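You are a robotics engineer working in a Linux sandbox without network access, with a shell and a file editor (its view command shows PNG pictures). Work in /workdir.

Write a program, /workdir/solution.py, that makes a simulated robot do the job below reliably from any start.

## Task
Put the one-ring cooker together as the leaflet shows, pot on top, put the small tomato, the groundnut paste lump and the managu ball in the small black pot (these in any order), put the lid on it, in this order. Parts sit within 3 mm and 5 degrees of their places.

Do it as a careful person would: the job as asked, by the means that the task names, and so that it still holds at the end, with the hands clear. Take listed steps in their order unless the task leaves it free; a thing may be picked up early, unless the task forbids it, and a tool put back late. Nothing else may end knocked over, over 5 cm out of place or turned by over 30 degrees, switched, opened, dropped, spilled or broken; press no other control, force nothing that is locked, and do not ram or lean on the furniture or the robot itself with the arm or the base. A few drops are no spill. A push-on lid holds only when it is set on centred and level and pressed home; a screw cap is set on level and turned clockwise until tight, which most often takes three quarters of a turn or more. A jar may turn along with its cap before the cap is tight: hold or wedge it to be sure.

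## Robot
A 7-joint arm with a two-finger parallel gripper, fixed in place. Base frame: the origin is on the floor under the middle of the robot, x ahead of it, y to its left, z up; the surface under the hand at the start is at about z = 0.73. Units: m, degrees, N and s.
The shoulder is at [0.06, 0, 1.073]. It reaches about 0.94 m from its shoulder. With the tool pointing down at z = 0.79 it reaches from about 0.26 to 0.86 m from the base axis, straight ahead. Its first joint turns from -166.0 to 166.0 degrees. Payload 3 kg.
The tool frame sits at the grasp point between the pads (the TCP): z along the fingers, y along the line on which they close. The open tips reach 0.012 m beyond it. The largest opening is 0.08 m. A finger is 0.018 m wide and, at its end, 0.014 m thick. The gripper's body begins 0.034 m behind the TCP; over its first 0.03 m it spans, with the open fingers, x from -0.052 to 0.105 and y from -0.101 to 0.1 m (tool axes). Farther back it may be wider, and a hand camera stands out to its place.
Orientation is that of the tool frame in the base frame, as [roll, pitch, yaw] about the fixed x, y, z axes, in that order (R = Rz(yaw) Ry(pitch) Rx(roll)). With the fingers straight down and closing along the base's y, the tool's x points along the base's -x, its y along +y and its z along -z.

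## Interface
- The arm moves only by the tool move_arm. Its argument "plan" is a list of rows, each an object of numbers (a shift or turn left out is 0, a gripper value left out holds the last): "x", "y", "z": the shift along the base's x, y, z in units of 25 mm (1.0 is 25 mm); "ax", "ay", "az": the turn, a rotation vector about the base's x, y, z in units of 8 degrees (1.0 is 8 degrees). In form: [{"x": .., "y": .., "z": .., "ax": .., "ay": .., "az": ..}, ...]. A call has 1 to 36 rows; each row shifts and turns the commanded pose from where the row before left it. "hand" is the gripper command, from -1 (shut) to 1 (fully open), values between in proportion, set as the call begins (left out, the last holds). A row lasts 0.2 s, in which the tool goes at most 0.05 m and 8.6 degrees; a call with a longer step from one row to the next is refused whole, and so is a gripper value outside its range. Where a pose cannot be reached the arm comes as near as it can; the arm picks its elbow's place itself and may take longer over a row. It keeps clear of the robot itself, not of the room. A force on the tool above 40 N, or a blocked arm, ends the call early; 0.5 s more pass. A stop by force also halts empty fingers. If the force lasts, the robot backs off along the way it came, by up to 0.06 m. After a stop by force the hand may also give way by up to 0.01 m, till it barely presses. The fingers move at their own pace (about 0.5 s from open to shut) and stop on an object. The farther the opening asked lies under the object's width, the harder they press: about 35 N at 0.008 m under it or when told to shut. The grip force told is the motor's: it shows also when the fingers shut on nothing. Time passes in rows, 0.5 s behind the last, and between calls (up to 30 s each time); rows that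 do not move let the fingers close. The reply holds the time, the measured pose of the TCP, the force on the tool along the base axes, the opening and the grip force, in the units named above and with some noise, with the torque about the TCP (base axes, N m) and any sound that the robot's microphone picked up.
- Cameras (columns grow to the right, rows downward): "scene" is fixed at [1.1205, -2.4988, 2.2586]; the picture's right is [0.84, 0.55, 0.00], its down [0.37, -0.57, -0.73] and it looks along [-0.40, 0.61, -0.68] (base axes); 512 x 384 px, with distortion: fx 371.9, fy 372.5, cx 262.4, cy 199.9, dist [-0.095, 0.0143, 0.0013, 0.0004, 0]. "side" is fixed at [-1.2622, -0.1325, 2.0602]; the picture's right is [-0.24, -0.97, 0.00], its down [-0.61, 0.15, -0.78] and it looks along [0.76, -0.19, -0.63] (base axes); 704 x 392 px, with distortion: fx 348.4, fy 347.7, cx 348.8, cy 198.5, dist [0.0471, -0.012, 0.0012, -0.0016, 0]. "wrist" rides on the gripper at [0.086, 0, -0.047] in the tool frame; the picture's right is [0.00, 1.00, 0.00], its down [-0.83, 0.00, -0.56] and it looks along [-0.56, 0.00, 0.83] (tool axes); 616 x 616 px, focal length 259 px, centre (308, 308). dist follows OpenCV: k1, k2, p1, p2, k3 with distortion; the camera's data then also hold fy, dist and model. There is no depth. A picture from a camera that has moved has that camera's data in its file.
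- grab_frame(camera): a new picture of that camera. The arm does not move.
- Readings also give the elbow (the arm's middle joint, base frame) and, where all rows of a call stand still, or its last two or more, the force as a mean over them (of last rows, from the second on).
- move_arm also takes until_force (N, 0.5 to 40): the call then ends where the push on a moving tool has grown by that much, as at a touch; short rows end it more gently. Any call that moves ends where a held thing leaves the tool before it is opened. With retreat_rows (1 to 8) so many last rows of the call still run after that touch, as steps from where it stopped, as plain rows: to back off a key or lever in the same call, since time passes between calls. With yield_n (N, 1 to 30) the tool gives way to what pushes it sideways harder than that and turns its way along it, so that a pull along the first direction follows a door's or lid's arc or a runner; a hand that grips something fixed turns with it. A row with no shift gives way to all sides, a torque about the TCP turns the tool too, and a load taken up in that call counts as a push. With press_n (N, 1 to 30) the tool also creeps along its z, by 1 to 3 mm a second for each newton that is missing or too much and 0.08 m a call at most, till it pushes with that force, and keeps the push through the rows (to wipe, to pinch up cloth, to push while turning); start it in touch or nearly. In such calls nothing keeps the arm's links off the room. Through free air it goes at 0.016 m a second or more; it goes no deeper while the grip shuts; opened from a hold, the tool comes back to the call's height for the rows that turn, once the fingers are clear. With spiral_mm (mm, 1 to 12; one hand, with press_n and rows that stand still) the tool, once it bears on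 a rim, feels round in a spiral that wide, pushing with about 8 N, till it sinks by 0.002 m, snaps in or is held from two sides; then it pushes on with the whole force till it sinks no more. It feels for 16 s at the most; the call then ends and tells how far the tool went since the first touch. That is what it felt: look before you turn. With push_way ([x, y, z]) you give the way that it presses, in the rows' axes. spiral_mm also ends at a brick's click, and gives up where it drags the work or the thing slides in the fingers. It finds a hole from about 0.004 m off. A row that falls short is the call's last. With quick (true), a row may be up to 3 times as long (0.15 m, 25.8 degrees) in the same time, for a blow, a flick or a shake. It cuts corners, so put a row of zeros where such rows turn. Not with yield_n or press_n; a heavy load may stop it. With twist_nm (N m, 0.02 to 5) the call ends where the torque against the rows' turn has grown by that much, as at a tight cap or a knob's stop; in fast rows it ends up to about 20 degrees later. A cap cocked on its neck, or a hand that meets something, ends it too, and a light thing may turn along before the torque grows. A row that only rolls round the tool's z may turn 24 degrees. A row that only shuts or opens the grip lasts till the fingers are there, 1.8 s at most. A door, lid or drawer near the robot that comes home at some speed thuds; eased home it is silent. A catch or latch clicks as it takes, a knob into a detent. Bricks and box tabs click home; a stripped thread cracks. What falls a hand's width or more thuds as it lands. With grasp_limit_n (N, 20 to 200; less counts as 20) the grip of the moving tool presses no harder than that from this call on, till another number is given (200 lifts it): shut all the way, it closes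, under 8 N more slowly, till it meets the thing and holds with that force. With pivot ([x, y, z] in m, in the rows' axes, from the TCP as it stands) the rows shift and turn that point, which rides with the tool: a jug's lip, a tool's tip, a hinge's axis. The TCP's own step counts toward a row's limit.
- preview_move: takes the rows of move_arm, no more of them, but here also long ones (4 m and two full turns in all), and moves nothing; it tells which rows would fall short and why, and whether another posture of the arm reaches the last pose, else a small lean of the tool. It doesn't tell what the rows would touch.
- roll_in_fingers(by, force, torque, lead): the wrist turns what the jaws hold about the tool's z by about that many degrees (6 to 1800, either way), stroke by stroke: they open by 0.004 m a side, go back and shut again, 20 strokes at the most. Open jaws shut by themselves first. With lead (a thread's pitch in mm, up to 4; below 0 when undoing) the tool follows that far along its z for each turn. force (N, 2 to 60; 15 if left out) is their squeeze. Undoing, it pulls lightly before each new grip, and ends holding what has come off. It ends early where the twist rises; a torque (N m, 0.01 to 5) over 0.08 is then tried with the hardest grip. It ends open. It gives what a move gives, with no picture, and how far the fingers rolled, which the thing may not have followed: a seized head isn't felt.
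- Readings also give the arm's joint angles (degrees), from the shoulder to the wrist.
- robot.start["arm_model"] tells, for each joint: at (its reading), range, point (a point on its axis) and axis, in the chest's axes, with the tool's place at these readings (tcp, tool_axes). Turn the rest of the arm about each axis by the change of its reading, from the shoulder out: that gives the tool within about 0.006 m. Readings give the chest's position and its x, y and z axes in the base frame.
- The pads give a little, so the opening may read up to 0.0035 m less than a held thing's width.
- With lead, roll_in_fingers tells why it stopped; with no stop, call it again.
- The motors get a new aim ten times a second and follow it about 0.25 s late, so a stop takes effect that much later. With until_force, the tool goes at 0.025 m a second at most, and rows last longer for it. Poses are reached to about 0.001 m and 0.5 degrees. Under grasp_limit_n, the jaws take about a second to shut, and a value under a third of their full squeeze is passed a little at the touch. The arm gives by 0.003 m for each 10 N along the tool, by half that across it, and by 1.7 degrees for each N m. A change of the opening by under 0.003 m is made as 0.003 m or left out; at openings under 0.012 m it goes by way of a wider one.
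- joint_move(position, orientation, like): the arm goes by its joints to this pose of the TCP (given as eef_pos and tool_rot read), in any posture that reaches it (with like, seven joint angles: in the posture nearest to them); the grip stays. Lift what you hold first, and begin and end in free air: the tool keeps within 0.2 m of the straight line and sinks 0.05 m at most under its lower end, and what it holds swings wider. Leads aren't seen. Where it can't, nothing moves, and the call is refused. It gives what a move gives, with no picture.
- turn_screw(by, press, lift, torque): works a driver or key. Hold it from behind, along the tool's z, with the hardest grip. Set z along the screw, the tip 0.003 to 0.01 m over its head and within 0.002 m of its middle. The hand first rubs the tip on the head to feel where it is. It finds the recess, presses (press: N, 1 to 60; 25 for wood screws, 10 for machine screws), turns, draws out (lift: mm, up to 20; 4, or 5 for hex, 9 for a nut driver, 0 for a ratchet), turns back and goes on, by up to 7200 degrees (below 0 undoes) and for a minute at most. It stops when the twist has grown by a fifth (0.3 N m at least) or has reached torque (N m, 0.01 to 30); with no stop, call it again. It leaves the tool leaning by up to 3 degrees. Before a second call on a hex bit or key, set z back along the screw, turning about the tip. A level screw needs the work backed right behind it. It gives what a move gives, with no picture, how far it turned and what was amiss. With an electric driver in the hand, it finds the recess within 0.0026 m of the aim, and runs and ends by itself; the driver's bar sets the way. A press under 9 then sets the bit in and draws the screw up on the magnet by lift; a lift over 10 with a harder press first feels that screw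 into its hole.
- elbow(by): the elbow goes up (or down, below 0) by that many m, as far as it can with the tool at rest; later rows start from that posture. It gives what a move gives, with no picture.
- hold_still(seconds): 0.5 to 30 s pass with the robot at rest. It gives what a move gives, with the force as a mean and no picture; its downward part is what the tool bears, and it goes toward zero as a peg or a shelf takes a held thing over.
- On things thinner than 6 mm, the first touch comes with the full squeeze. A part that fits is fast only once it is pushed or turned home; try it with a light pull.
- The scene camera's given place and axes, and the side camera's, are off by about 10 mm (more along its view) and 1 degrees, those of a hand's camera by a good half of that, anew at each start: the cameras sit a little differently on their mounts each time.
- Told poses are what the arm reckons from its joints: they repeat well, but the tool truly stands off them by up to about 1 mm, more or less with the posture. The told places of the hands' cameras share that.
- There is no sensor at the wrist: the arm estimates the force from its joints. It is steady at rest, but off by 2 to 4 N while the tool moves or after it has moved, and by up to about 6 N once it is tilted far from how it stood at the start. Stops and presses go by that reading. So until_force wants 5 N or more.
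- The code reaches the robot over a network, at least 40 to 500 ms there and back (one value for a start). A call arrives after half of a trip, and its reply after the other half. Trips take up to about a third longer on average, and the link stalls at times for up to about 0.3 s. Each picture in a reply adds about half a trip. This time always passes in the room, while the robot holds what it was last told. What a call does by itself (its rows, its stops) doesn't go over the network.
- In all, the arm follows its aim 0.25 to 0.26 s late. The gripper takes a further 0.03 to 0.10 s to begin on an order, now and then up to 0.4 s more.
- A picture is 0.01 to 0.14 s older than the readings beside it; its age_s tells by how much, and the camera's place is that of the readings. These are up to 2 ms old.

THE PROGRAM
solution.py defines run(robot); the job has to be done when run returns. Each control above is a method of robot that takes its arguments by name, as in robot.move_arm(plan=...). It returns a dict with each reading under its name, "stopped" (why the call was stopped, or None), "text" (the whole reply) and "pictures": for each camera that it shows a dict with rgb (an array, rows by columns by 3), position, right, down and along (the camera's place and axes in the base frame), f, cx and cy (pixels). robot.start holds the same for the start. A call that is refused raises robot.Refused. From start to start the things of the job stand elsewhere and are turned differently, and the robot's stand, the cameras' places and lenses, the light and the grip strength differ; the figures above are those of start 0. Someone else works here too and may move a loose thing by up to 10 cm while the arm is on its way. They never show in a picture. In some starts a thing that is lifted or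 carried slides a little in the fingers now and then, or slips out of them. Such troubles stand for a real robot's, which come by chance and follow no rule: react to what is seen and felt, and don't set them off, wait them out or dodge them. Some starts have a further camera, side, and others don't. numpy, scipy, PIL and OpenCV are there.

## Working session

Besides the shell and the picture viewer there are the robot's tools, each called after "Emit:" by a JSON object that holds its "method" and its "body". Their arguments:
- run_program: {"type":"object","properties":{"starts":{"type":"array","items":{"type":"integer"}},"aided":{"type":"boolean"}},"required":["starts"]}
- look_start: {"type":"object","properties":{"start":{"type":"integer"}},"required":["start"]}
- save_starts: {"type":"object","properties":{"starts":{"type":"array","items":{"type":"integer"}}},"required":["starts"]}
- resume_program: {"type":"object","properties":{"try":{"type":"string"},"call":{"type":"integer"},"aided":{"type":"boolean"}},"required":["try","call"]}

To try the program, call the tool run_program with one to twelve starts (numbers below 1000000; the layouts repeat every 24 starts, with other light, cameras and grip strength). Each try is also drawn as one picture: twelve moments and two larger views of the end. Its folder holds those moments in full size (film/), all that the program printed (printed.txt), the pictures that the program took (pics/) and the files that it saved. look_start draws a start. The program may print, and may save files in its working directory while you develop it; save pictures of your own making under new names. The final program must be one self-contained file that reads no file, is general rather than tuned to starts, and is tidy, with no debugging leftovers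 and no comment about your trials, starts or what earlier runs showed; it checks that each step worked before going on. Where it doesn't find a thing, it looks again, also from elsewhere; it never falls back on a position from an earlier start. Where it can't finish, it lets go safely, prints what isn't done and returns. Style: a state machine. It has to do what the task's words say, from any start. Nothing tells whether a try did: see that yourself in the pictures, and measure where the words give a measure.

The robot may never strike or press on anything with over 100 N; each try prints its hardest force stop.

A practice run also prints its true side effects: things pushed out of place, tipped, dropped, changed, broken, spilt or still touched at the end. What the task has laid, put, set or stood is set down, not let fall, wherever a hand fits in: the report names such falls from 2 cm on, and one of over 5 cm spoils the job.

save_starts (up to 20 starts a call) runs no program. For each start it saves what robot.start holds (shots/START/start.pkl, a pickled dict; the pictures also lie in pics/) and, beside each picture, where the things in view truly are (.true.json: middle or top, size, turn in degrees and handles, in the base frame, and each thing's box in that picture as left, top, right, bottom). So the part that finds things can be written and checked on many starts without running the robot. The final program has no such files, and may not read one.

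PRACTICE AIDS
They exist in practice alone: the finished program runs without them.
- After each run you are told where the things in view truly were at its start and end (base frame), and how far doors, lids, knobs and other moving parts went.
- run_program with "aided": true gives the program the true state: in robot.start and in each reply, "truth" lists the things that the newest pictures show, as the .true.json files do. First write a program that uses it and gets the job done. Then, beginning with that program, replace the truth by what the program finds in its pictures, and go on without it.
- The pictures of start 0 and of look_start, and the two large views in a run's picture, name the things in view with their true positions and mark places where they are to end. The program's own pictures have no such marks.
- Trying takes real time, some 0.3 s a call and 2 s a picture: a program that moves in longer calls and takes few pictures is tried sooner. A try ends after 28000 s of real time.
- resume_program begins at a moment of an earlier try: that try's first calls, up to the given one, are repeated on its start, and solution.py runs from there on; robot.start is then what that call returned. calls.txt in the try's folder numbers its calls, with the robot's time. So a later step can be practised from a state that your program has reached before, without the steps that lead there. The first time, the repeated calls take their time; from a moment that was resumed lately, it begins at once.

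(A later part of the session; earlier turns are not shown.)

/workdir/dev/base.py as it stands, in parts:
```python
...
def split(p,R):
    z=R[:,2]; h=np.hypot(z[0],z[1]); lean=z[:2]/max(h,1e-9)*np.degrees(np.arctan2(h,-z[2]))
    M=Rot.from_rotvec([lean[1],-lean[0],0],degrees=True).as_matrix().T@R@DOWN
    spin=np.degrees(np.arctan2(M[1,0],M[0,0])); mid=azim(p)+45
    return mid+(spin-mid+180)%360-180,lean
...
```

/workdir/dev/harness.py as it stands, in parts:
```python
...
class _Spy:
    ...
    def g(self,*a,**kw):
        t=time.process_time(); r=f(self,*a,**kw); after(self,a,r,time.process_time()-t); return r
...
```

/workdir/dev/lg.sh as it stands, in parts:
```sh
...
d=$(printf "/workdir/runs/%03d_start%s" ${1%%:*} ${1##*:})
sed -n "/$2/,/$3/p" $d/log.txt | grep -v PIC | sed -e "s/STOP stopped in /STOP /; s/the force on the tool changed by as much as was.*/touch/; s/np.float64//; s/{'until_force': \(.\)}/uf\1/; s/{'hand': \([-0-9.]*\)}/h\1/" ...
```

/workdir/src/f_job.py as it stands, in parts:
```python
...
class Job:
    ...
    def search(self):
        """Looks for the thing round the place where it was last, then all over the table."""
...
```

```bash
cd /workdir/dev; cat > t_slips.py <<'E'
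import glob,re,sys
for f in sorted(sum((glob.glob(f'/workdir/runs/{n}_*/log.txt') for n in sys.argv[1:]),[])):
    L=open(f).read().split('\n'); g=None
    for i,l in enumerate(L):
        if re.match(r'== grasp .* -> CARRY',l): g=i; name=l[9:-16]
        if g and ('held False' in l):
            calls=[x for x in L[g-1:i] if x.startswith('  #') and 'PIC' not in x]
            o=[]
            for x in calls:
                m=re.search(r'#(\d+) ([\d.]+)s n(\d+).*\[([-\d.]+), ([-\d.]+), ([-\d.]+)\] s.* w([\d.]+) g([\d.]+)',x); r=re.search(r'row (\d+)',x)
                o.append(f"{float(m[2]):.0f}s n{m[3]} z{float(m[6]):.2f} g{m[8]}"+(f' STOP{r[1]}' if r else ''))
            nxt=next((x for x in L[i:] if x.startswith('   locate '+name+' True')),'')
            print(f.split('/')[-2],name,' | '.join(o[:5]),'=>',nxt[len(name)+15:][:50]); g=None
E
python3 t_slips.py 018 027 | cut -c1-260; grep -h "heard" ../runs/027_start116/log.txt | cut -c1-400 | head -3
```

```text
018_start100 burner crown 66s n3 z0.75 g41.1 | 68s n7 z0.77 g0.2 STOP7 | 69s n6 z0.81 g32.1 =>  [0.7356, 0.1904, 0.73] y0.0 t0.0 1.00/255 c0.73 e
018_start102 managu ball 294s n3 z0.76 g20.9 STOP3 | 297s n7 z0.78 g0.0 | 303s n27 z0.93 g0.1 =>  [0.4919, 0.0669, 0.738] y0.0 t0.0 0.85/249 c0.82 
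018_start103 pot 244s n3 z0.89 g26.3 | 247s n7 z0.91 g25.9 | 248s n5 z0.94 g20.5 STOP4 | 250s n6 z0.98 g20.6 =>  [0.7393, -0.0221, 0.834] y97.5 t0.0 0.83/778 c0.8
018_start104 groundnut paste 412s n3 z0.76 g7.6 | 414s n7 z0.78 g0.1 | 422s n33 z0.93 g0.0 =>  [0.3828, 0.2055, 0.738] y0.0 t0.0 0.99/167 c0.96 
018_start104 groundnut paste 608s n3 z0.76 g9.5 STOP3 | 610s n7 z0.78 g1.1 | 618s n33 z0.93 g0.1 =>  [0.4206, 0.2712, 0.738] y0.0 t0.0 0.93/198 c0.93 
018_start104 groundnut paste 706s n3 z0.76 g1.5 | 708s n7 z0.78 g0.0 | 715s n29 z0.93 g0.0 =>  [0.4207, 0.272, 0.738] y0.0 t0.0 0.91/199 c0.93 e
018_start107 tomato 502s n3 z0.77 g4.9 | 504s n7 z0.78 g0.1 | 511s n27 z0.93 g0.1 =>  [0.5201, -0.1275, 0.738] y0.0 t0.0 0.93/200 c0.82
018_start98 managu ball 247s n3 z0.77 g25.1 STOP3 | 249s n7 z0.79 g0.0 | 255s n22 z0.93 g0.0 =>  [0.5615, 0.0401, 0.738] y-0.0 t0.0 0.84/133 c0.55
027_start112 groundnut paste 524s n0 z0.77 g0.6 | 526s n7 z0.79 g0.1 | 532s n25 z0.96 g0.0 | 534s n3 z0.93 g0.1 | 536s n0 z0.93 g0.3 =>  [0.5109, -0.2474, 0.738] y0.0 t0.0 0.91/138 c0.90
027_start114 groundnut paste 512s n0 z0.77 g0.9 | 514s n7 z0.79 g0.0 | 520s n26 z0.96 g0.1 | 521s n3 z0.94 g0.1 | 523s n0 z0.94 g0.0 =>  [0.4078, 0.2183, 0.738] y0.0 t0.0 1.00/289 c0.93 
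027_start115 burner cap 131s n3 z0.75 g41.0 | 133s n7 z0.77 g40.9 | 135s n21 z0.83 g30.6 STOP4 | 138s n6 z0.87 g30.8 =>  [0.41, 0.7384, 0.73] y-0.0 t0.0 0.95/154 c0.95 er
027_start115 pan support 222s n3 z0.77 g40.9 | 224s n7 z0.79 g40.9 | 226s n22 z0.86 g27.9 STOP4 | 228s n6 z0.90 g27.3 =>  [0.2942, 0.5442, 0.73] y38.1 t0.0 0.97/1296 c0.90
027_start116 burner cap 104s n3 z0.75 g28.8 | 107s n7 z0.77 g29.2 | 109s n20 z0.86 g23.1 STOP10 | 111s n6 z0.90 g22.8 =>  [0.778, 0.3223, 0.725] y0.0 t1.0 0.99/146 c0.98 
027_start116 managu ball 321s n0 z0.77 g1.1 | 324s n7 z0.79 g0.0 | 329s n20 z0.96 g0.0 | 330s n3 z0.93 g0.1 | 332s n0 z0.93 g0.1 =>  [0.5463, 0.0976, 0.738] y-0.0 t0.0 0.94/154 c0.86
027_start118 pan support 153s n3 z0.77 g35.1 | 155s n7 z0.79 g34.7 | 157s n25 z0.88 g26.7 STOP5 | 158s n6 z0.92 g26.9 =>  [0.5439, 0.2431, 0.73] y40.8 t0.0 0.96/1269 c0.89
  #49 109.4s n20  [0.7869, 0.2475, 0.8607] s21 p-15.2 r0.1 w0.0 g23.1 F[0.7, 0.6, -0.5] STOP stopped in row 10: the held thing left the tool; the commanded pose is STOP heard: thud  
```

```bash
cd /workdir/dev; for s in 108 111 113 114 116 117 118 119; do echo "-- $s"; grep -B7 "== grasp .* -> RECOVER" ../runs/027_start$s/log.txt | grep -E "STOP|== grasp" | sed -e "s/STOP stopped in /STOP /; s/the force on the tool changed by as much as was.*/touch/" | cut -c1-150; done
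```

```text
-- 108
  #144 300.8s n14 {'until_force': 14} [0.262, -0.2714, 0.7693] s53 p0.3 r0.0 w0.0473 g0.1 F[-0.3, -0.4, 0.2] STOP row 11: touch
== grasp tomato -> RECOVER cpu0.0
  #156 321.1s n13 {'until_force': 14} [0.2614, -0.2713, 0.7684] s83 p-0.1 r-0.1 w0.047 g0.5 F[1.2, -0.3, 0.3] STOP row 9: touch
== grasp tomato -> RECOVER cpu0.0
  #203 406.9s n13 {'until_force': 14} [0.2919, -0.428, 0.7658] s61 p0.1 r-0.3 w0.0473 g0.5 F[-0.4, -0.5, 1.5] STOP row 11: touch
== grasp groundnut paste -> RECOVER cpu0.0
-- 111
  #186 418.3s n13 {'until_force': 14} [0.5179, 0.0558, 0.7651] s-7 p-0.2 r0.1 w0.0455 g0.0 F[0.2, -0.3, 1.9] STOP row 11: touch
== grasp groundnut paste -> RECOVER cpu0.1
-- 113
  #130 287.4s n13 {'until_force': 14} [0.5457, 0.0929, 0.7673] s-51 p-0.1 r0.3 w0.0485 g0.1 F[0.0, 0.6, 0.3] STOP row 12: touch
== grasp managu ball -> RECOVER cpu0.1
-- 114
  #126 263.1s n14 {'until_force': 14} [0.4715, 0.2887, 0.7652] s-25 p-0.2 r-0.0 w0.0513 g0.1 F[-1.9, -0.1, -1.1] STOP row 13: touch
== grasp managu ball -> RECOVER cpu0.1
  #223 452.2s n14 {'until_force': 14} [0.422, 0.2257, 0.7649] s-32 p0.1 r-0.1 w0.0458 g0.4 F[-1.4, -1.0, -1.3] STOP row 14: touch
== grasp groundnut paste -> RECOVER cpu0.0
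-- 116
  #260 547.0s n13 {'until_force': 14} [0.5718, 0.0019, 0.7649] s0 p-0.4 r-0.1 w0.0474 g1.3 F[1.1, 2.1, 1.0] STOP row 13: touch
== grasp groundnut paste -> RECOVER cpu0.0
-- 117
== grasp tomato -> RECOVER cpu0.2
-- 118
  #193 400.7s n14 {'until_force': 14} [0.5241, 0.0631, 0.7729] s-8 p0.0 r-0.1 w0.0461 g0.4 F[0.3, -0.1, 0.1] STOP row 9: touch
== grasp tomato -> RECOVER cpu0.0
  #247 501.6s n13 {'until_force': 14} [0.5239, -0.0963, 0.7681] s12 p0.1 r-0.1 w0.047 g1.2 F[-0.9, 1.4, 1.6] STOP row 11: touch
== grasp groundnut paste -> RECOVER cpu0.0
-- 119
  #163 336.2s n13 {'until_force': 14} [0.2675, 0.4314, 0.7688] s-64 p0.2 r-0.0 w0.0462 g0.1 F[-1.8, 1.4, -1.8] STOP row 10: touch
== grasp tomato -> RECOVER cpu0.1
  #177 360.4s n13 {'until_force': 14} [0.2723, 0.4326, 0.7701] s-44 p-0.0 r-0.1 w0.0473 g0.1 F[-1.2, -0.2, 0.0] STOP row 10: touch
== grasp tomato -> RECOVER cpu0.0
```

```bash
cd /workdir/dev; for k in tomato "groundnut paste" "managu ball"; do echo "## $k"; python3 t_food.py 018 "$k" | tr '\n' ' ' | sed 's/018_start/\n/g' | sed 's/set_down -> VERIFY//g; s/  */ /g' | cut -c1-330; echo; done
```

```text
## tomato

100 52.0>52.0/0.0 50.7>51.0/0.1 49.4>49.9/0.0 48.1>47.8/0.0 46.8>47.1/0.6 45.5>45.8/2.6 (45.8/2.9) (45.8/3.2) (45.8/3.8) (45.8/3.1) 54.0>53.8/0.1 (53.8/0.0) (53.8/0.0) 
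101 
102 52.0>52.1/0.0 50.7>51.3/0.0 49.4>49.3/0.1 48.1>48.2/0.1 46.8>45.8/4.2 (45.8/3.7) (45.8/3.5) (45.8/3.0) (45.8/3.5) 54.0>53.7/0.1 (53.7/0.1) (53.7/0.1) 
103 52.0>52.4/0.0 50.7>50.3/0.1 49.4>49.3/0.1 48.1>47.1/3.5 (47.1/4.0) (47.1/3.9) (47.1/3.5) (47.1/3.5) 54.1>54.1/0.1 (54.1/0.0) (54.1/0.0) 
104 52.0>51.5/0.2 50.7>50.5/0.0 49.4>49.5/0.0 48.1>47.9/0.8 46.8>47.2/1.3 45.5>46.5/3.9 (46.5/4.1) (46.2/2.6) (46.2/3.3) (46.2/3.0) 54.0>54.1/0.0 (54.1/0.0) (54.1/0.2) 
105 52.0>52.3/0.0 50.7>51.2/0.1 49.4>49.1/0.1 48.1>48.3/0.0 46.8>46.0/3.0 (46.0/3.2) (46.0/3.2) (46.0/2.9) (46.0/3.4) 54.0>54.0/0.0 (54.0/0.1) (54.0/0.1) 
106 52.0>52.1/0.1 50.7>51.0/0.3 49.4>48.9/0.1 48.1>48.1/0.1 46.8>45.9/4.1 (45.9/3.9) (45.9/4.2) (45.9/4.9) (45.9/4.0) 54.0>54.0/0.0 (54.0/0.1) (54.0/0.1) 
107 52.0>51.9/0.2 50.7>50.8/0.0 49.4>49.9/0.1 48.1>48.1/0.2 46.8>46.4/4.9 (46.5/0.1) (46.5/0.1) set_down -> RECOVER 52.0>52.0/0.1 50.7>51.0/0.0 49.4>49.0/0.1 48.1>48.0/0.1 46.8>47.3/1.0 45.5>42.9/16.5! (42.6/15.8) (42.4/15.7) (42.4/15.8) (45.4/0.1) 54.0>53.6/0.0 (53.6/0.1) (53.6/0.1) 
96 52.0>52.3/0.0 50.7>50.4/0.1 49.4>49.2/0.0 48.1>48.2/0.1 46.8>45.4/4.0 (45.4/3.2) (45.4/3.7) (45.4/3.4) (45.4/3.4) 54.0>54.2/0.0 (54.2/0.0) (54.2/0.0) 
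97 52.0>51.8/0.0 50.7>50.8/0.0 49.4>49.8/0.1 48.1>47.9/0.5 46.8>46.5/0.0 45.5>44.9/3.4 (44.9/3.3) (44.9/3.3) (44.9/3.2) (44.9/3.3) 54.0>53.8/0.0 (53.8/0.1) (53.8/0.1) 
98 52.0>51.6/0.1 50.7>50.8/0.2 49.4>49.6/0.1 48.1>47.8/0.2 46.8>47.0/1.2 45.5>46.1/4.1 (46.1/4.0) (46.1/4.0) (46.1/3.9) (46.1/3.9) 54.0>53.9/0.0 (53.9/0.1) (53.9/0.0) 
99 52.0>51.8/0.1 50.7>50.9/0.1 49.4>49.9/0.0 48.1>47.9/0.2 46.8>46.8/0.0 45.5>45.6/0.0 44.2>43.0/3.7 (43.0/3.9) (43.0/3.8) (43.0/4.3) (43.0/3.6) 54.0>54.0/0.0 (54.0/0.0) (54.0/0.1) 

## groundnut paste

100 48.4>48.9/0.1 47.1>46.8/0.8 45.8>46.0/0.4 44.5>43.2/1.3! 43.2>43.4/1.4 (43.4/0.7) (43.4/1.1) (43.4/1.0) (43.4/0.8) (52.5/0.1) (52.5/0.0) 
101 
102 48.4>48.6/0.0 47.1>46.9/0.3 45.8>46.0/1.0 44.5>44.2/1.2! 43.2>42.9/0.1! 41.9>41.8/0.0! 40.6>40.7/1.8 (40.7/2.7) (40.7/2.3) (40.7/3.0) (40.7/2.6) (52.8/0.1) (52.8/0.1) 
103 48.4>48.1/0.2 47.1>47.4/0.4 45.8>45.7/0.9! 44.5>43.7/2.0! (44.5/1.2) (44.5/1.7) (44.5/0.9) (44.5/0.7) (52.6/0.1) (52.6/0.1) 
104 48.4>48.2/0.1 47.1>47.2/0.0 45.8>45.5/7.6 (45.9/0.1) (45.9/0.0) set_down -> RECOVER 48.4>47.9/0.2 47.1>46.9/0.5 45.8>45.5/0.1! 44.5>37.3/9.5! (44.9/1.1) (44.6/0.1) set_down -> RECOVER 48.4>48.5/0.0 47.1>46.5/0.1 45.8>45.5/0.1 44.5>44.6/0.0 43.2>41.3/1.5 (44.6/0.0) (44.6/0.0) set_down -> RECOVER 48.4>47.9/0.0 47.1>46.9/0.0 45
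105 48.4>48.1/0.6 47.1>47.5/0.4 45.8>46.0/1.4 (46.0/1.2) (46.0/1.2) (46.0/1.2) (46.0/1.6) (52.9/0.0) (52.9/0.1) 
106 48.4>48.1/0.1 47.1>47.0/0.2 45.8>44.0/1.2 44.5>44.3/1.5! (44.3/1.6) (44.3/0.9) (44.3/0.9) (44.3/1.0) (53.2/0.2) (53.2/0.0) 
107 48.4>48.8/0.3 47.1>47.3/1.4! (47.3/1.4) (47.3/1.5) (47.3/1.1) (47.3/1.3) (54.1/0.1) (54.1/0.0) 
96 48.4>48.5/0.4 47.1>46.1/0.6! 45.8>45.1/1.3! 44.5>44.6/2.1! (44.6/1.9) (44.6/1.5) (44.6/1.8) (44.6/2.0) (52.8/0.0) (52.8/0.0) 
97 48.4>48.8/0.1 47.1>46.9/0.5 45.8>43.9/1.5 (43.9/1.1) (43.9/1.0) (43.9/0.9) (43.9/1.2) (53.1/0.1) (53.1/0.0) 
98 
99 48.4>48.0/0.0 47.1>47.0/0.0 45.8>45.5/0.3 44.5>43.4/1.0! 43.2>43.0/0.1! 41.9>42.0/0.0! 40.6>40.1/1.4! (40.8/1.3) (40.8/0.7) (40.8/1.5) (40.8/1.2) (52.8/0.0) (52.8/0.1) 

## managu ball

100 55.0>54.6/0.0 53.7>53.6/0.1 52.4>52.5/0.1 51.1>49.9/4.4 (49.9/4.2) (49.9/4.3) (49.9/4.9) (49.9/4.3) 57.0>56.9/0.0 (56.9/0.1) (56.9/0.0) 
101 
102 55.0>55.2/0.0 53.7>53.2/0.0 52.4>52.1/0.1 51.1>51.3/0.1 49.8>50.2/0.0 48.5>48.6/1.5 47.2>44.0/20.9! (47.1/0.0) (47.1/0.1) set_down -> RECOVER 55.0>55.0/0.0 53.7>53.9/0.1 52.4>51.9/0.1 51.1>51.0/0.1 49.8>49.9/0.4 48.5>48.0/0.1 47.2>47.3/0.3 45.9>46.4/0.5 44.6>45.1/3.2 (45.1/3.1) (45.1/3.5) (45.1/2.9) (45.1/3.8) 57.0>57.2/0.0 
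103 55.0>55.5/0.0 53.7>53.6/0.0 52.4>52.5/0.1 51.1>50.3/3.9 (50.3/4.1) (50.3/4.2) (50.3/3.8) (50.3/4.0) 57.3>57.3/0.0 (57.3/0.0) (57.3/0.1) 
104 55.0>54.8/0.0 53.7>53.8/0.0 52.4>52.8/0.1 51.1>51.5/2.0 49.8>50.5/4.0 (50.5/3.8) (50.5/4.0) (50.5/3.9) (50.5/4.4) 57.5>57.8/0.2 (57.8/0.1) (57.8/0.1) 
105 55.0>54.8/0.1 53.7>53.8/0.1 52.4>52.7/0.1 51.1>51.0/0.2 49.8>47.3/16.7! (47.3/16.3) (47.3/16.8) (47.3/16.5) (47.3/15.9) 57.0>57.1/0.0 (57.1/0.1) (57.1/0.0) 
106 55.0>54.5/0.0 53.7>53.7/0.1 52.4>52.7/0.0 51.1>50.8/0.0 49.8>48.9/5.0! (48.9/4.4) (48.9/4.1) (48.9/5.0) (48.9/4.9) 57.0>57.0/0.1 (57.0/0.1) (57.0/0.1) 
107 55.0>55.0/0.1 53.7>54.1/0.1 52.4>52.0/0.1 51.1>51.2/0.0 49.8>48.9/4.0 (48.9/4.0) (48.9/3.7) (48.9/3.8) (48.9/3.3) 57.0>56.9/0.0 (56.9/0.1) (56.9/0.1) 
96 55.0>54.7/0.1 53.7>53.8/0.2 52.4>52.8/0.0 51.1>51.4/2.1! (51.4/2.0) (51.4/1.6) (51.4/2.2) (51.4/1.6) 58.4>58.3/0.1 (58.3/0.1) (58.3/0.0) 
97 55.0>54.5/0.0 53.7>53.5/0.1 52.4>52.5/0.1 51.1>51.5/0.0 49.8>50.2/1.5 48.5>49.8/3.6 (49.8/3.8) (49.8/3.9) (49.8/4.3) (49.8/3.3) 57.0>56.8/0.1 (56.8/0.1) (56.8/0.0) 
98 55.0>55.1/0.0 53.7>53.1/0.1 52.4>52.2/0.1 51.1>51.3/0.1 49.8>50.2/0.1 48.5>48.4/1.2 47.2>43.5/25.1! (47.0/0.0) (47.0/0.0) set_down -> RECOVER 55.0>55.1/0.2 53.7>53.9/0.0 52.4>51.9/0.0 51.1>51.0/0.0 49.8>49.9/0.2 48.5>48.7/2.5 (48.7/3.0) (48.7/3.1) (48.7/2.7) (48.7/2.2) 57.0>56.8/0.1 (56.8/0.1) (56.8/0.1) 
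99 55.0>55.4/0.1 53.7>53.5/0.1 52.4>52.6/0.0 51.1>49.9/4.5 (49.9/4.6) (49.9/4.1) (49.9/3.7) (49.9/4.5) 57.0>56.9/0.1 (56.9/0.0) (56.9/0.0) 
```

```bash
cd /workdir; cat > solution.py <<'E'
import numpy as np
def run(robot):
    def h(w,**k): return robot.move_arm(plan=[{}],hand=float(w/40-1),**k)
    def z(d,step): n=int(abs(d)/step); return robot.move_arm(plan=[{'z':d/n/25}]*n+[{},{}])
    def s(a): return f"{a['time_s']} {a['opening']*1000:.1f}/{a['finger_force']}{'!' if a['stopped'] else ''} z{a['eef_pos'][2]} {a['tool_rot']}"
    print(s(z(-3,1)))
    for by in (-20,20):
        h(54)
        try:
            a=robot.roll_in_fingers(by=by,force=3,lead=-1); print(a['text'][:700])
        except robot.Refused as e: print('refused',e); continue
        print(s(a)); print(s(z(8,2))); print(s(robot.hold_still(seconds=2))); z(-8,2)
    h(60)
E
```

```text
(no output)
```

Emit:
{"method": "resume_program", "body": {"try": "017_start75", "call": 133, "aided": true}}

```text
start 75: the program ran to its end; ended at 311 s after 12 calls; force stops 0; side effects: none; picture: runs/028_start75/film.png
truly, at the start (base frame, m): burner crown middle [0.825, 0.255, 0.74], turned 168.0 degrees; little burner cap middle [0.728, 0.209, 0.737], turned -28.0 degrees; square pan support middle [0.539, 0.245, 0.753], turned 12.0 degrees; small black pot middle [0.536, -0.255, 0.769], turned -173.0 degrees; small tomato middle [0.56, -0.091, 0.757], turned -73.0 degrees; groundnut paste lump middle [0.4, -0.082, 0.755], turned 177.0 degrees; managu ball middle [0.481, -0.086, 0.758], turned 177.0 degrees; steel pot lid middle [0.771, -0.287, 0.75], turned -91.0 degrees; upper burr middle [0.565, 0.415, 0.74], turned -90.0 degrees; crank grip middle [0.655, 0.39,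 0.758], turned -90.0 degrees; lower burr middle [0.565, 0.505, 0.737], turned -90.0 degrees; prep board middle [0.48, -0.087, 0.734], turned 177.0 degrees; spacer collar middle [0.655, 0.455, 0.745], turned -90.0 degrees
truly, at the end (base frame, m): square pan support middle [0.75, -0.02, 0.811], turned 0.0 degrees; small black pot middle [0.751, -0.019, 0.873], turned -90.0 degrees; small tomato middle [0.559, -0.091, 0.757], turned -73.0 degrees; groundnut paste lump middle [0.4, -0.082, 0.755], turned 177.0 degrees; steel pot lid middle [0.771, -0.287, 0.75], turned -91.0 degrees; prep board middle [0.48, -0.087, 0.734], turned 177.0 degrees; one-ring cooker middle [0.748, -0.02, 0.769], turned -90.0 degrees; leaflet middle [0.986, -0.02, 0.863], turned -90.0 degrees
284.3 62.5/0.1 z0.7608 [-179.6, 0.1, 179.9]
time_s: 290.9
eef_pos: [0.5576, -0.0913, 0.7607]
tool_rot: [-179.5, -0.1, -160.0]
force: [1.3, 0.5, -0.8]
mean force: [1.16, 0.42, -0.67]
moment: [0.06, 0.02, 0.12]
opening: 0.0635
finger_force: 0.1
joint angles: [11.4, 30.8, -17.9, 132.7, 26.7, 19.4, -49.3]
elbow: [0.2901, 0.021, 1.3041]
chest position: [-0.0001, 0.0, 1.073]
chest axes: [[1.0, 0.0, 0.0], [0.0, 1.0, 0.0], [0.0, 0.0, 1.0]]
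fingers rolled: -20.0
strokes: 1
290.9 63.5/0.1 z0.7607 [-179.5, -0.1, -160.0]
292.9 63.5/0.0 z0.7685 [-179.5, -0.1, -160.0]
295.6 63.5/0.2 z0.7685 [-179.5, -0.1, -160.0]
time_s: 303.5
eef_pos: [0.5576, -0.0909, 0.7606]
tool_rot: [-179.6, 0.0, -179.7]
force: [0.5, 1.3, -1.1]
mean force: [0.5, 1.12, -0.83]
moment: [-0.03, 0.0, 0.25]
opening: 0.0637
finger_force: 0.1
joint angles: [12.8, 31.1, -19.0, 132.6, 28.4, 19.9, -30.9]
elbow: [0.2901, 0.0249, 1.303]
chest position: [-0.0001, 0.0, 1.073]
chest axes: [[1.0, 0.0, 0.0], [0.0, 1.0, 0.0], [0.0, 0.0, 1.0]]
fingers rolled: 20.0
strokes: 1
303.5 63.7/0.1 z0.7606 [-179.6, 0.0, -179.7]
305.4 63.7/0.0 z0.7686 [-179.6, 0.0, -179.7]
308.1 63.7/0.1 z0.7685 [-179.6, 0.0, -179.7]
```

```bash
cd /workdir; cat > solution.py <<'E'
import numpy as np
def run(robot):
    def h(w,**k): return robot.move_arm(plan=[{}],hand=float(w/40-1),**k)
    def z(d,step): n=int(abs(d)/step); return robot.move_arm(plan=[{'z':d/n/25}]*n+[{},{}])
    def s(a): return f"{a['time_s']} {a['opening']*1000:.1f}/{a['finger_force']}{'!' if a['stopped'] else ''} z{a['eef_pos'][2]} {a['tool_rot']}"
    print(s(z(-3,1)))
    for by,w in ((-20,80),(20,80),(-20,49),(60,47.5)):
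        h(w)
        try:
            a=robot.roll_in_fingers(by=by,force=3,lead=-1); print(a['text'].split('chest axes')[1][50:300].replace('\n',' | '),a['stopped'])
        except robot.Refused as e: print('refused',e); continue
        print(s(a)); print(s(z(8,2))); z(-8,2)
    h(60)
E
```

```text
(no output)
```

Emit:
{"method": "resume_program", "body": {"try": "017_start75", "call": 133}}

```text
start 75: the program ran to its end; ended at 327 s after 18 calls; force stops 0; side effects: none; picture: runs/029_start75/film.png
truly, at the start (base frame, m): burner crown middle [0.825, 0.255, 0.74], turned 168.0 degrees; little burner cap middle [0.728, 0.209, 0.737], turned -28.0 degrees; square pan support middle [0.539, 0.245, 0.753], turned 12.0 degrees; small black pot middle [0.536, -0.255, 0.769], turned -173.0 degrees; small tomato middle [0.56, -0.091, 0.757], turned -73.0 degrees; groundnut paste lump middle [0.4, -0.082, 0.755], turned 177.0 degrees; managu ball middle [0.481, -0.086, 0.758], turned 177.0 degrees; steel pot lid middle [0.771, -0.287, 0.75], turned -91.0 degrees; upper burr middle [0.565, 0.415, 0.74], turned -90.0 degrees; crank grip middle [0.655, 0.39, 0.758], turned -90.0 degrees; lower burr middle [0.565, 0.505, 0.737], turned -90.0 degrees; prep board middle [0.48, -0.087, 0.734], turned 177.0 degrees; spacer collar middle [0.655, 0.455, 0.745], turned -90.0 degrees
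truly, at the end (base frame, m): square pan support middle [0.75, -0.02, 0.811], turned 0.0 degrees; small black pot middle [0.751, -0.019, 0.873], turned -90.0 degrees; small tomato middle [0.56, -0.093, 0.757], turned -113.0 degrees; groundnut paste lump middle [0.4, -0.082, 0.755], turned 177.0 degrees; steel pot lid middle [0.771, -0.287, 0.75], turned -91.0 degrees; prep board middle [0.48, -0.087, 0.734], turned 177.0 degrees; one-ring cooker middle [0.748, -0.02, 0.769], turned -90.0 degrees; leaflet middle [0.986, -0.02, 0.863], turned -90.0 degrees
284.3 62.5/0.1 z0.7608 [-179.6, 0.1, 179.9]
0]] | fingers rolled: -20.0 | strokes: 1 None
290.9 63.4/0.1 z0.7607 [-179.5, 0.0, -160.0]
292.9 63.4/0.0 z0.7686 [-179.5, 0.0, -160.0]
0]] | fingers rolled: 20.0 | strokes: 1 None
301.3 63.5/0.0 z0.7609 [-179.6, 0.0, -180.0]
303.1 63.5/0.0 z0.7684 [-179.6, 0.0, -180.0]
0]] | fingers rolled: -20.0 | strokes: 1 None
311.1 63.5/0.1 z0.7604 [-179.5, -0.1, -159.9]
312.9 63.5/0.1 z0.7683 [-179.5, -0.1, -159.9]
0]] | fingers rolled: 60.0 | strokes: 1 None
322.1 63.4/0.0 z0.7611 [-179.8, 0.1, 140.0]
323.9 63.4/0.1 z0.7691 [-179.8, 0.1, 140.0]
```

```bash
cd /workdir; cat > solution.py <<'E'
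import numpy as np
def run(robot):
    def h(w,**k): return robot.move_arm(plan=[{}],hand=float(w/40-1),**k)
    def z(d,step): n=int(abs(d)/step); return robot.move_arm(plan=[{'z':d/n/25}]*n+[{},{}])
    def s(a): return f"{a['opening']*1000:.1f}/{a['finger_force']}{'!' if a['stopped'] else ''}"
    z(-3,1); h(54,grasp_limit_n=20)
    print(s(h(0)),s(robot.hold_still(seconds=2)))
    h(60)
E
```

```text
(no output)
```

Emit:
{"method": "resume_program", "body": {"try": "017_start75", "call": 133}}

```text
start 75: the program ran to its end; ended at 290 s after 5 calls; force stops 0; side effects: none; picture: runs/030_start75/film.png
truly, at the start (base frame, m): burner crown middle [0.825, 0.255, 0.74], turned 168.0 degrees; little burner cap middle [0.728, 0.209, 0.737], turned -28.0 degrees; square pan support middle [0.539, 0.245, 0.753], turned 12.0 degrees; small black pot middle [0.536, -0.255, 0.769], turned -173.0 degrees; small tomato middle [0.56, -0.091, 0.757], turned -73.0 degrees; groundnut paste lump middle [0.4, -0.082, 0.755], turned 177.0 degrees; managu ball middle [0.481, -0.086, 0.758], turned 177.0 degrees; steel pot lid middle [0.771, -0.287, 0.75], turned -91.0 degrees; upper burr middle [0.565, 0.415, 0.74], turned -90.0 degrees; crank grip middle [0.655, 0.39, 0.758], turned -90.0 degrees; lower burr middle [0.565, 0.505, 0.737], turned -90.0 degrees; prep board middle [0.48, -0.087, 0.734], turned 177.0 degrees; spacer collar middle [0.655, 0.455, 0.745], turned -90.0 degrees
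truly, at the end (base frame, m): square pan support middle [0.75, -0.02, 0.811], turned 0.0 degrees; small black pot middle [0.751, -0.019, 0.873], turned -90.0 degrees; small tomato middle [0.56, -0.091, 0.757], turned -73.0 degrees; groundnut paste lump middle [0.4, -0.082, 0.755], turned 177.0 degrees; steel pot lid middle [0.771, -0.287, 0.75], turned -91.0 degrees; prep board middle [0.48, -0.087, 0.734], turned 177.0 degrees; one-ring cooker middle [0.748, -0.02, 0.769], turned -90.0 degrees; leaflet middle [0.986, -0.02, 0.863], turned -90.0 degrees
43.6/15.9 41.6/17.1
```

Emit:
{"method": "resume_program", "body": {"try": "017_start75", "call": 108}}

```text
start 75: the program ran to its end; ended at 241 s after 5 calls; force stops 0; side effects: none; picture: runs/031_start75/film.png
truly, at the start (base frame, m): burner crown middle [0.825, 0.255, 0.74], turned 168.0 degrees; little burner cap middle [0.728, 0.209, 0.737], turned -28.0 degrees; square pan support middle [0.539, 0.245, 0.753], turned 12.0 degrees; small black pot middle [0.536, -0.255, 0.769], turned -173.0 degrees; small tomato middle [0.56, -0.091, 0.757], turned -73.0 degrees; groundnut paste lump middle [0.4, -0.082, 0.755], turned 177.0 degrees; managu ball middle [0.481, -0.086, 0.758], turned 177.0 degrees; steel pot lid middle [0.771, -0.287, 0.75], turned -91.0 degrees; upper burr middle [0.565, 0.415, 0.74], turned -90.0 degrees; crank grip middle [0.655, 0.39, 0.758], turned -90.0 degrees; lower burr middle [0.565, 0.505, 0.737], turned -90.0 degrees; prep board middle [0.48, -0.087, 0.734], turned 177.0 degrees; spacer collar middle [0.655, 0.455, 0.745], turned -90.0 degrees
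truly, at the end (base frame, m): square pan support middle [0.75, -0.02, 0.811], turned 0.0 degrees; small black pot middle [0.751, -0.019, 0.873], turned -90.0 degrees; small tomato middle [0.56, -0.091, 0.757], turned -73.0 degrees; groundnut paste lump middle [0.4, -0.082, 0.755], turned 177.0 degrees; managu ball middle [0.481, -0.088, 0.758], turned 176.0 degrees; steel pot lid middle [0.771, -0.287, 0.75], turned -91.0 degrees; prep board middle [0.48, -0.087, 0.734], turned 177.0 degrees; one-ring cooker middle [0.748, -0.02, 0.769], turned -90.0 degrees
47.5/17.2 47.5/16.6
```

Emit:
{"method": "resume_program", "body": {"try": "017_start75", "call": 159}}

```text
start 75: the program ran to its end; ended at 340 s after 5 calls; force stops 0; side effects: mg paste broken; picture: runs/032_start75/film.png
truly, at the start (base frame, m): burner crown middle [0.825, 0.255, 0.74], turned 168.0 degrees; little burner cap middle [0.728, 0.209, 0.737], turned -28.0 degrees; square pan support middle [0.539, 0.245, 0.753], turned 12.0 degrees; small black pot middle [0.536, -0.255, 0.769], turned -173.0 degrees; small tomato middle [0.56, -0.091, 0.757], turned -73.0 degrees; groundnut paste lump middle [0.4, -0.082, 0.755], turned 177.0 degrees; managu ball middle [0.481, -0.086, 0.758], turned 177.0 degrees; steel pot lid middle [0.771, -0.287, 0.75], turned -91.0 degrees; upper burr middle [0.565, 0.415, 0.74], turned -90.0 degrees; crank grip middle [0.655, 0.39, 0.758], turned -90.0 degrees; lower burr middle [0.565, 0.505, 0.737], turned -90.0 degrees; prep board middle [0.48, -0.087, 0.734], turned 177.0 degrees; spacer collar middle [0.655, 0.455, 0.745], turned -90.0 degrees
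truly, at the end (base frame, m): square pan support middle [0.75, -0.02, 0.811], turned 0.0 degrees; small black pot middle [0.751, -0.019, 0.873], turned -90.0 degrees; groundnut paste lump middle [0.4, -0.082, 0.755], turned 177.0 degrees; steel pot lid middle [0.771, -0.287, 0.75], turned -91.0 degrees; prep board middle [0.48, -0.087, 0.734], turned 177.0 degrees; one-ring cooker middle [0.748, -0.02, 0.769], turned -90.0 degrees
34.9/18.7 25.7/15.7
```

```bash
cd /workdir; for s in 98 108 111 112 113 114 115 116 117 118 119; do echo -n "$s: "; grep -m1 -B1 "== grasp burner crown" runs/027_start$s/log.txt | head -1 | grep -o ' g[0-9.]*' | tr '\n' ' '; for k in managu tomato groundnut; do grep -m1 -A3 "== approach $k.* -> GRASP" runs/027_start$s/log.txt | grep "hand" -B1 | head -1 | awk '{printf "%s ",$1}'; done; echo; done; grep -m1 -B1 "== grasp burner crown" runs/017_start75/log.txt | head -1 | cut -c1-150
cat > solution.py <<'E'
import numpy as np
def run(robot):
    def h(w,**k): return robot.move_arm(plan=[{}]*2,hand=float(w/40-1),**k)
    def z(d,step): n=int(abs(d)/step); return robot.move_arm(plan=[{'z':d/n/25}]*n+[{},{}])
    def s(a): return f"{a['opening']*1000:.1f}/{a['finger_force']}{'!' if a['stopped'] else ''}"
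    h(54,grasp_limit_n=20); o=[]
    for i in range(20):
        h(50); o.append(s(h(45))+','+s(robot.hold_still(seconds=0.5)))
    print('  '.join(o)); print(s(z(10,2)),s(robot.hold_still(seconds=2))); z(-10,2)
    h(60)
E
```

```text
98:  g40.7 #113 #167 #203 
108:  g22.8 #110 #139 #198 
111:  g39.7 #111 #138 #173 
112:  g28.1 #124 #160 #190 
113:  g23.1 #109 #224 
114:  g23.0 #112 #176 #214 
115:  g41.3 #147 #193 #219 
116:  g28.9 #126 #217 #255 
117:  g38.4 #208 #295 
118:  g35.5 #150 #242 
119:  g33.7 #113 #149 #215 
  #26 64.5s n3 {'hand': -1.0} [0.8239, 0.2549, 0.7499] s-29 p-8.0 r0.2 w0.0574 g25.7 F[-0.3, 0.7, -0.5]  
```

```bash
cd /workdir && ls && wc -l src/*.py && cat solution.py | tail -40
```

```text
dev
mont.py
pics
runs
shots
show.py
solution.py
src
src_v4
src_v5
start0
v
  128 src/a_geometry.py
  129 src/b_models.py
  328 src/c_vision.py
  290 src/d_plan.py
   88 src/e_arm.py
  537 src/f_job.py
 1500 total
import numpy as np
def run(robot):
    def h(w,**k): return robot.move_arm(plan=[{}]*2,hand=float(w/40-1),**k)
    def z(d,step): n=int(abs(d)/step); return robot.move_arm(plan=[{'z':d/n/25}]*n+[{},{}])
    def s(a): return f"{a['opening']*1000:.1f}/{a['finger_force']}{'!' if a['stopped'] else ''}"
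    h(54,grasp_limit_n=20); o=[]
    for i in range(20):
        h(50); o.append(s(h(45))+','+s(robot.hold_still(seconds=0.5)))
    print('  '.join(o)); print(s(z(10,2)),s(robot.hold_still(seconds=2))); z(-10,2)
    h(60)
```

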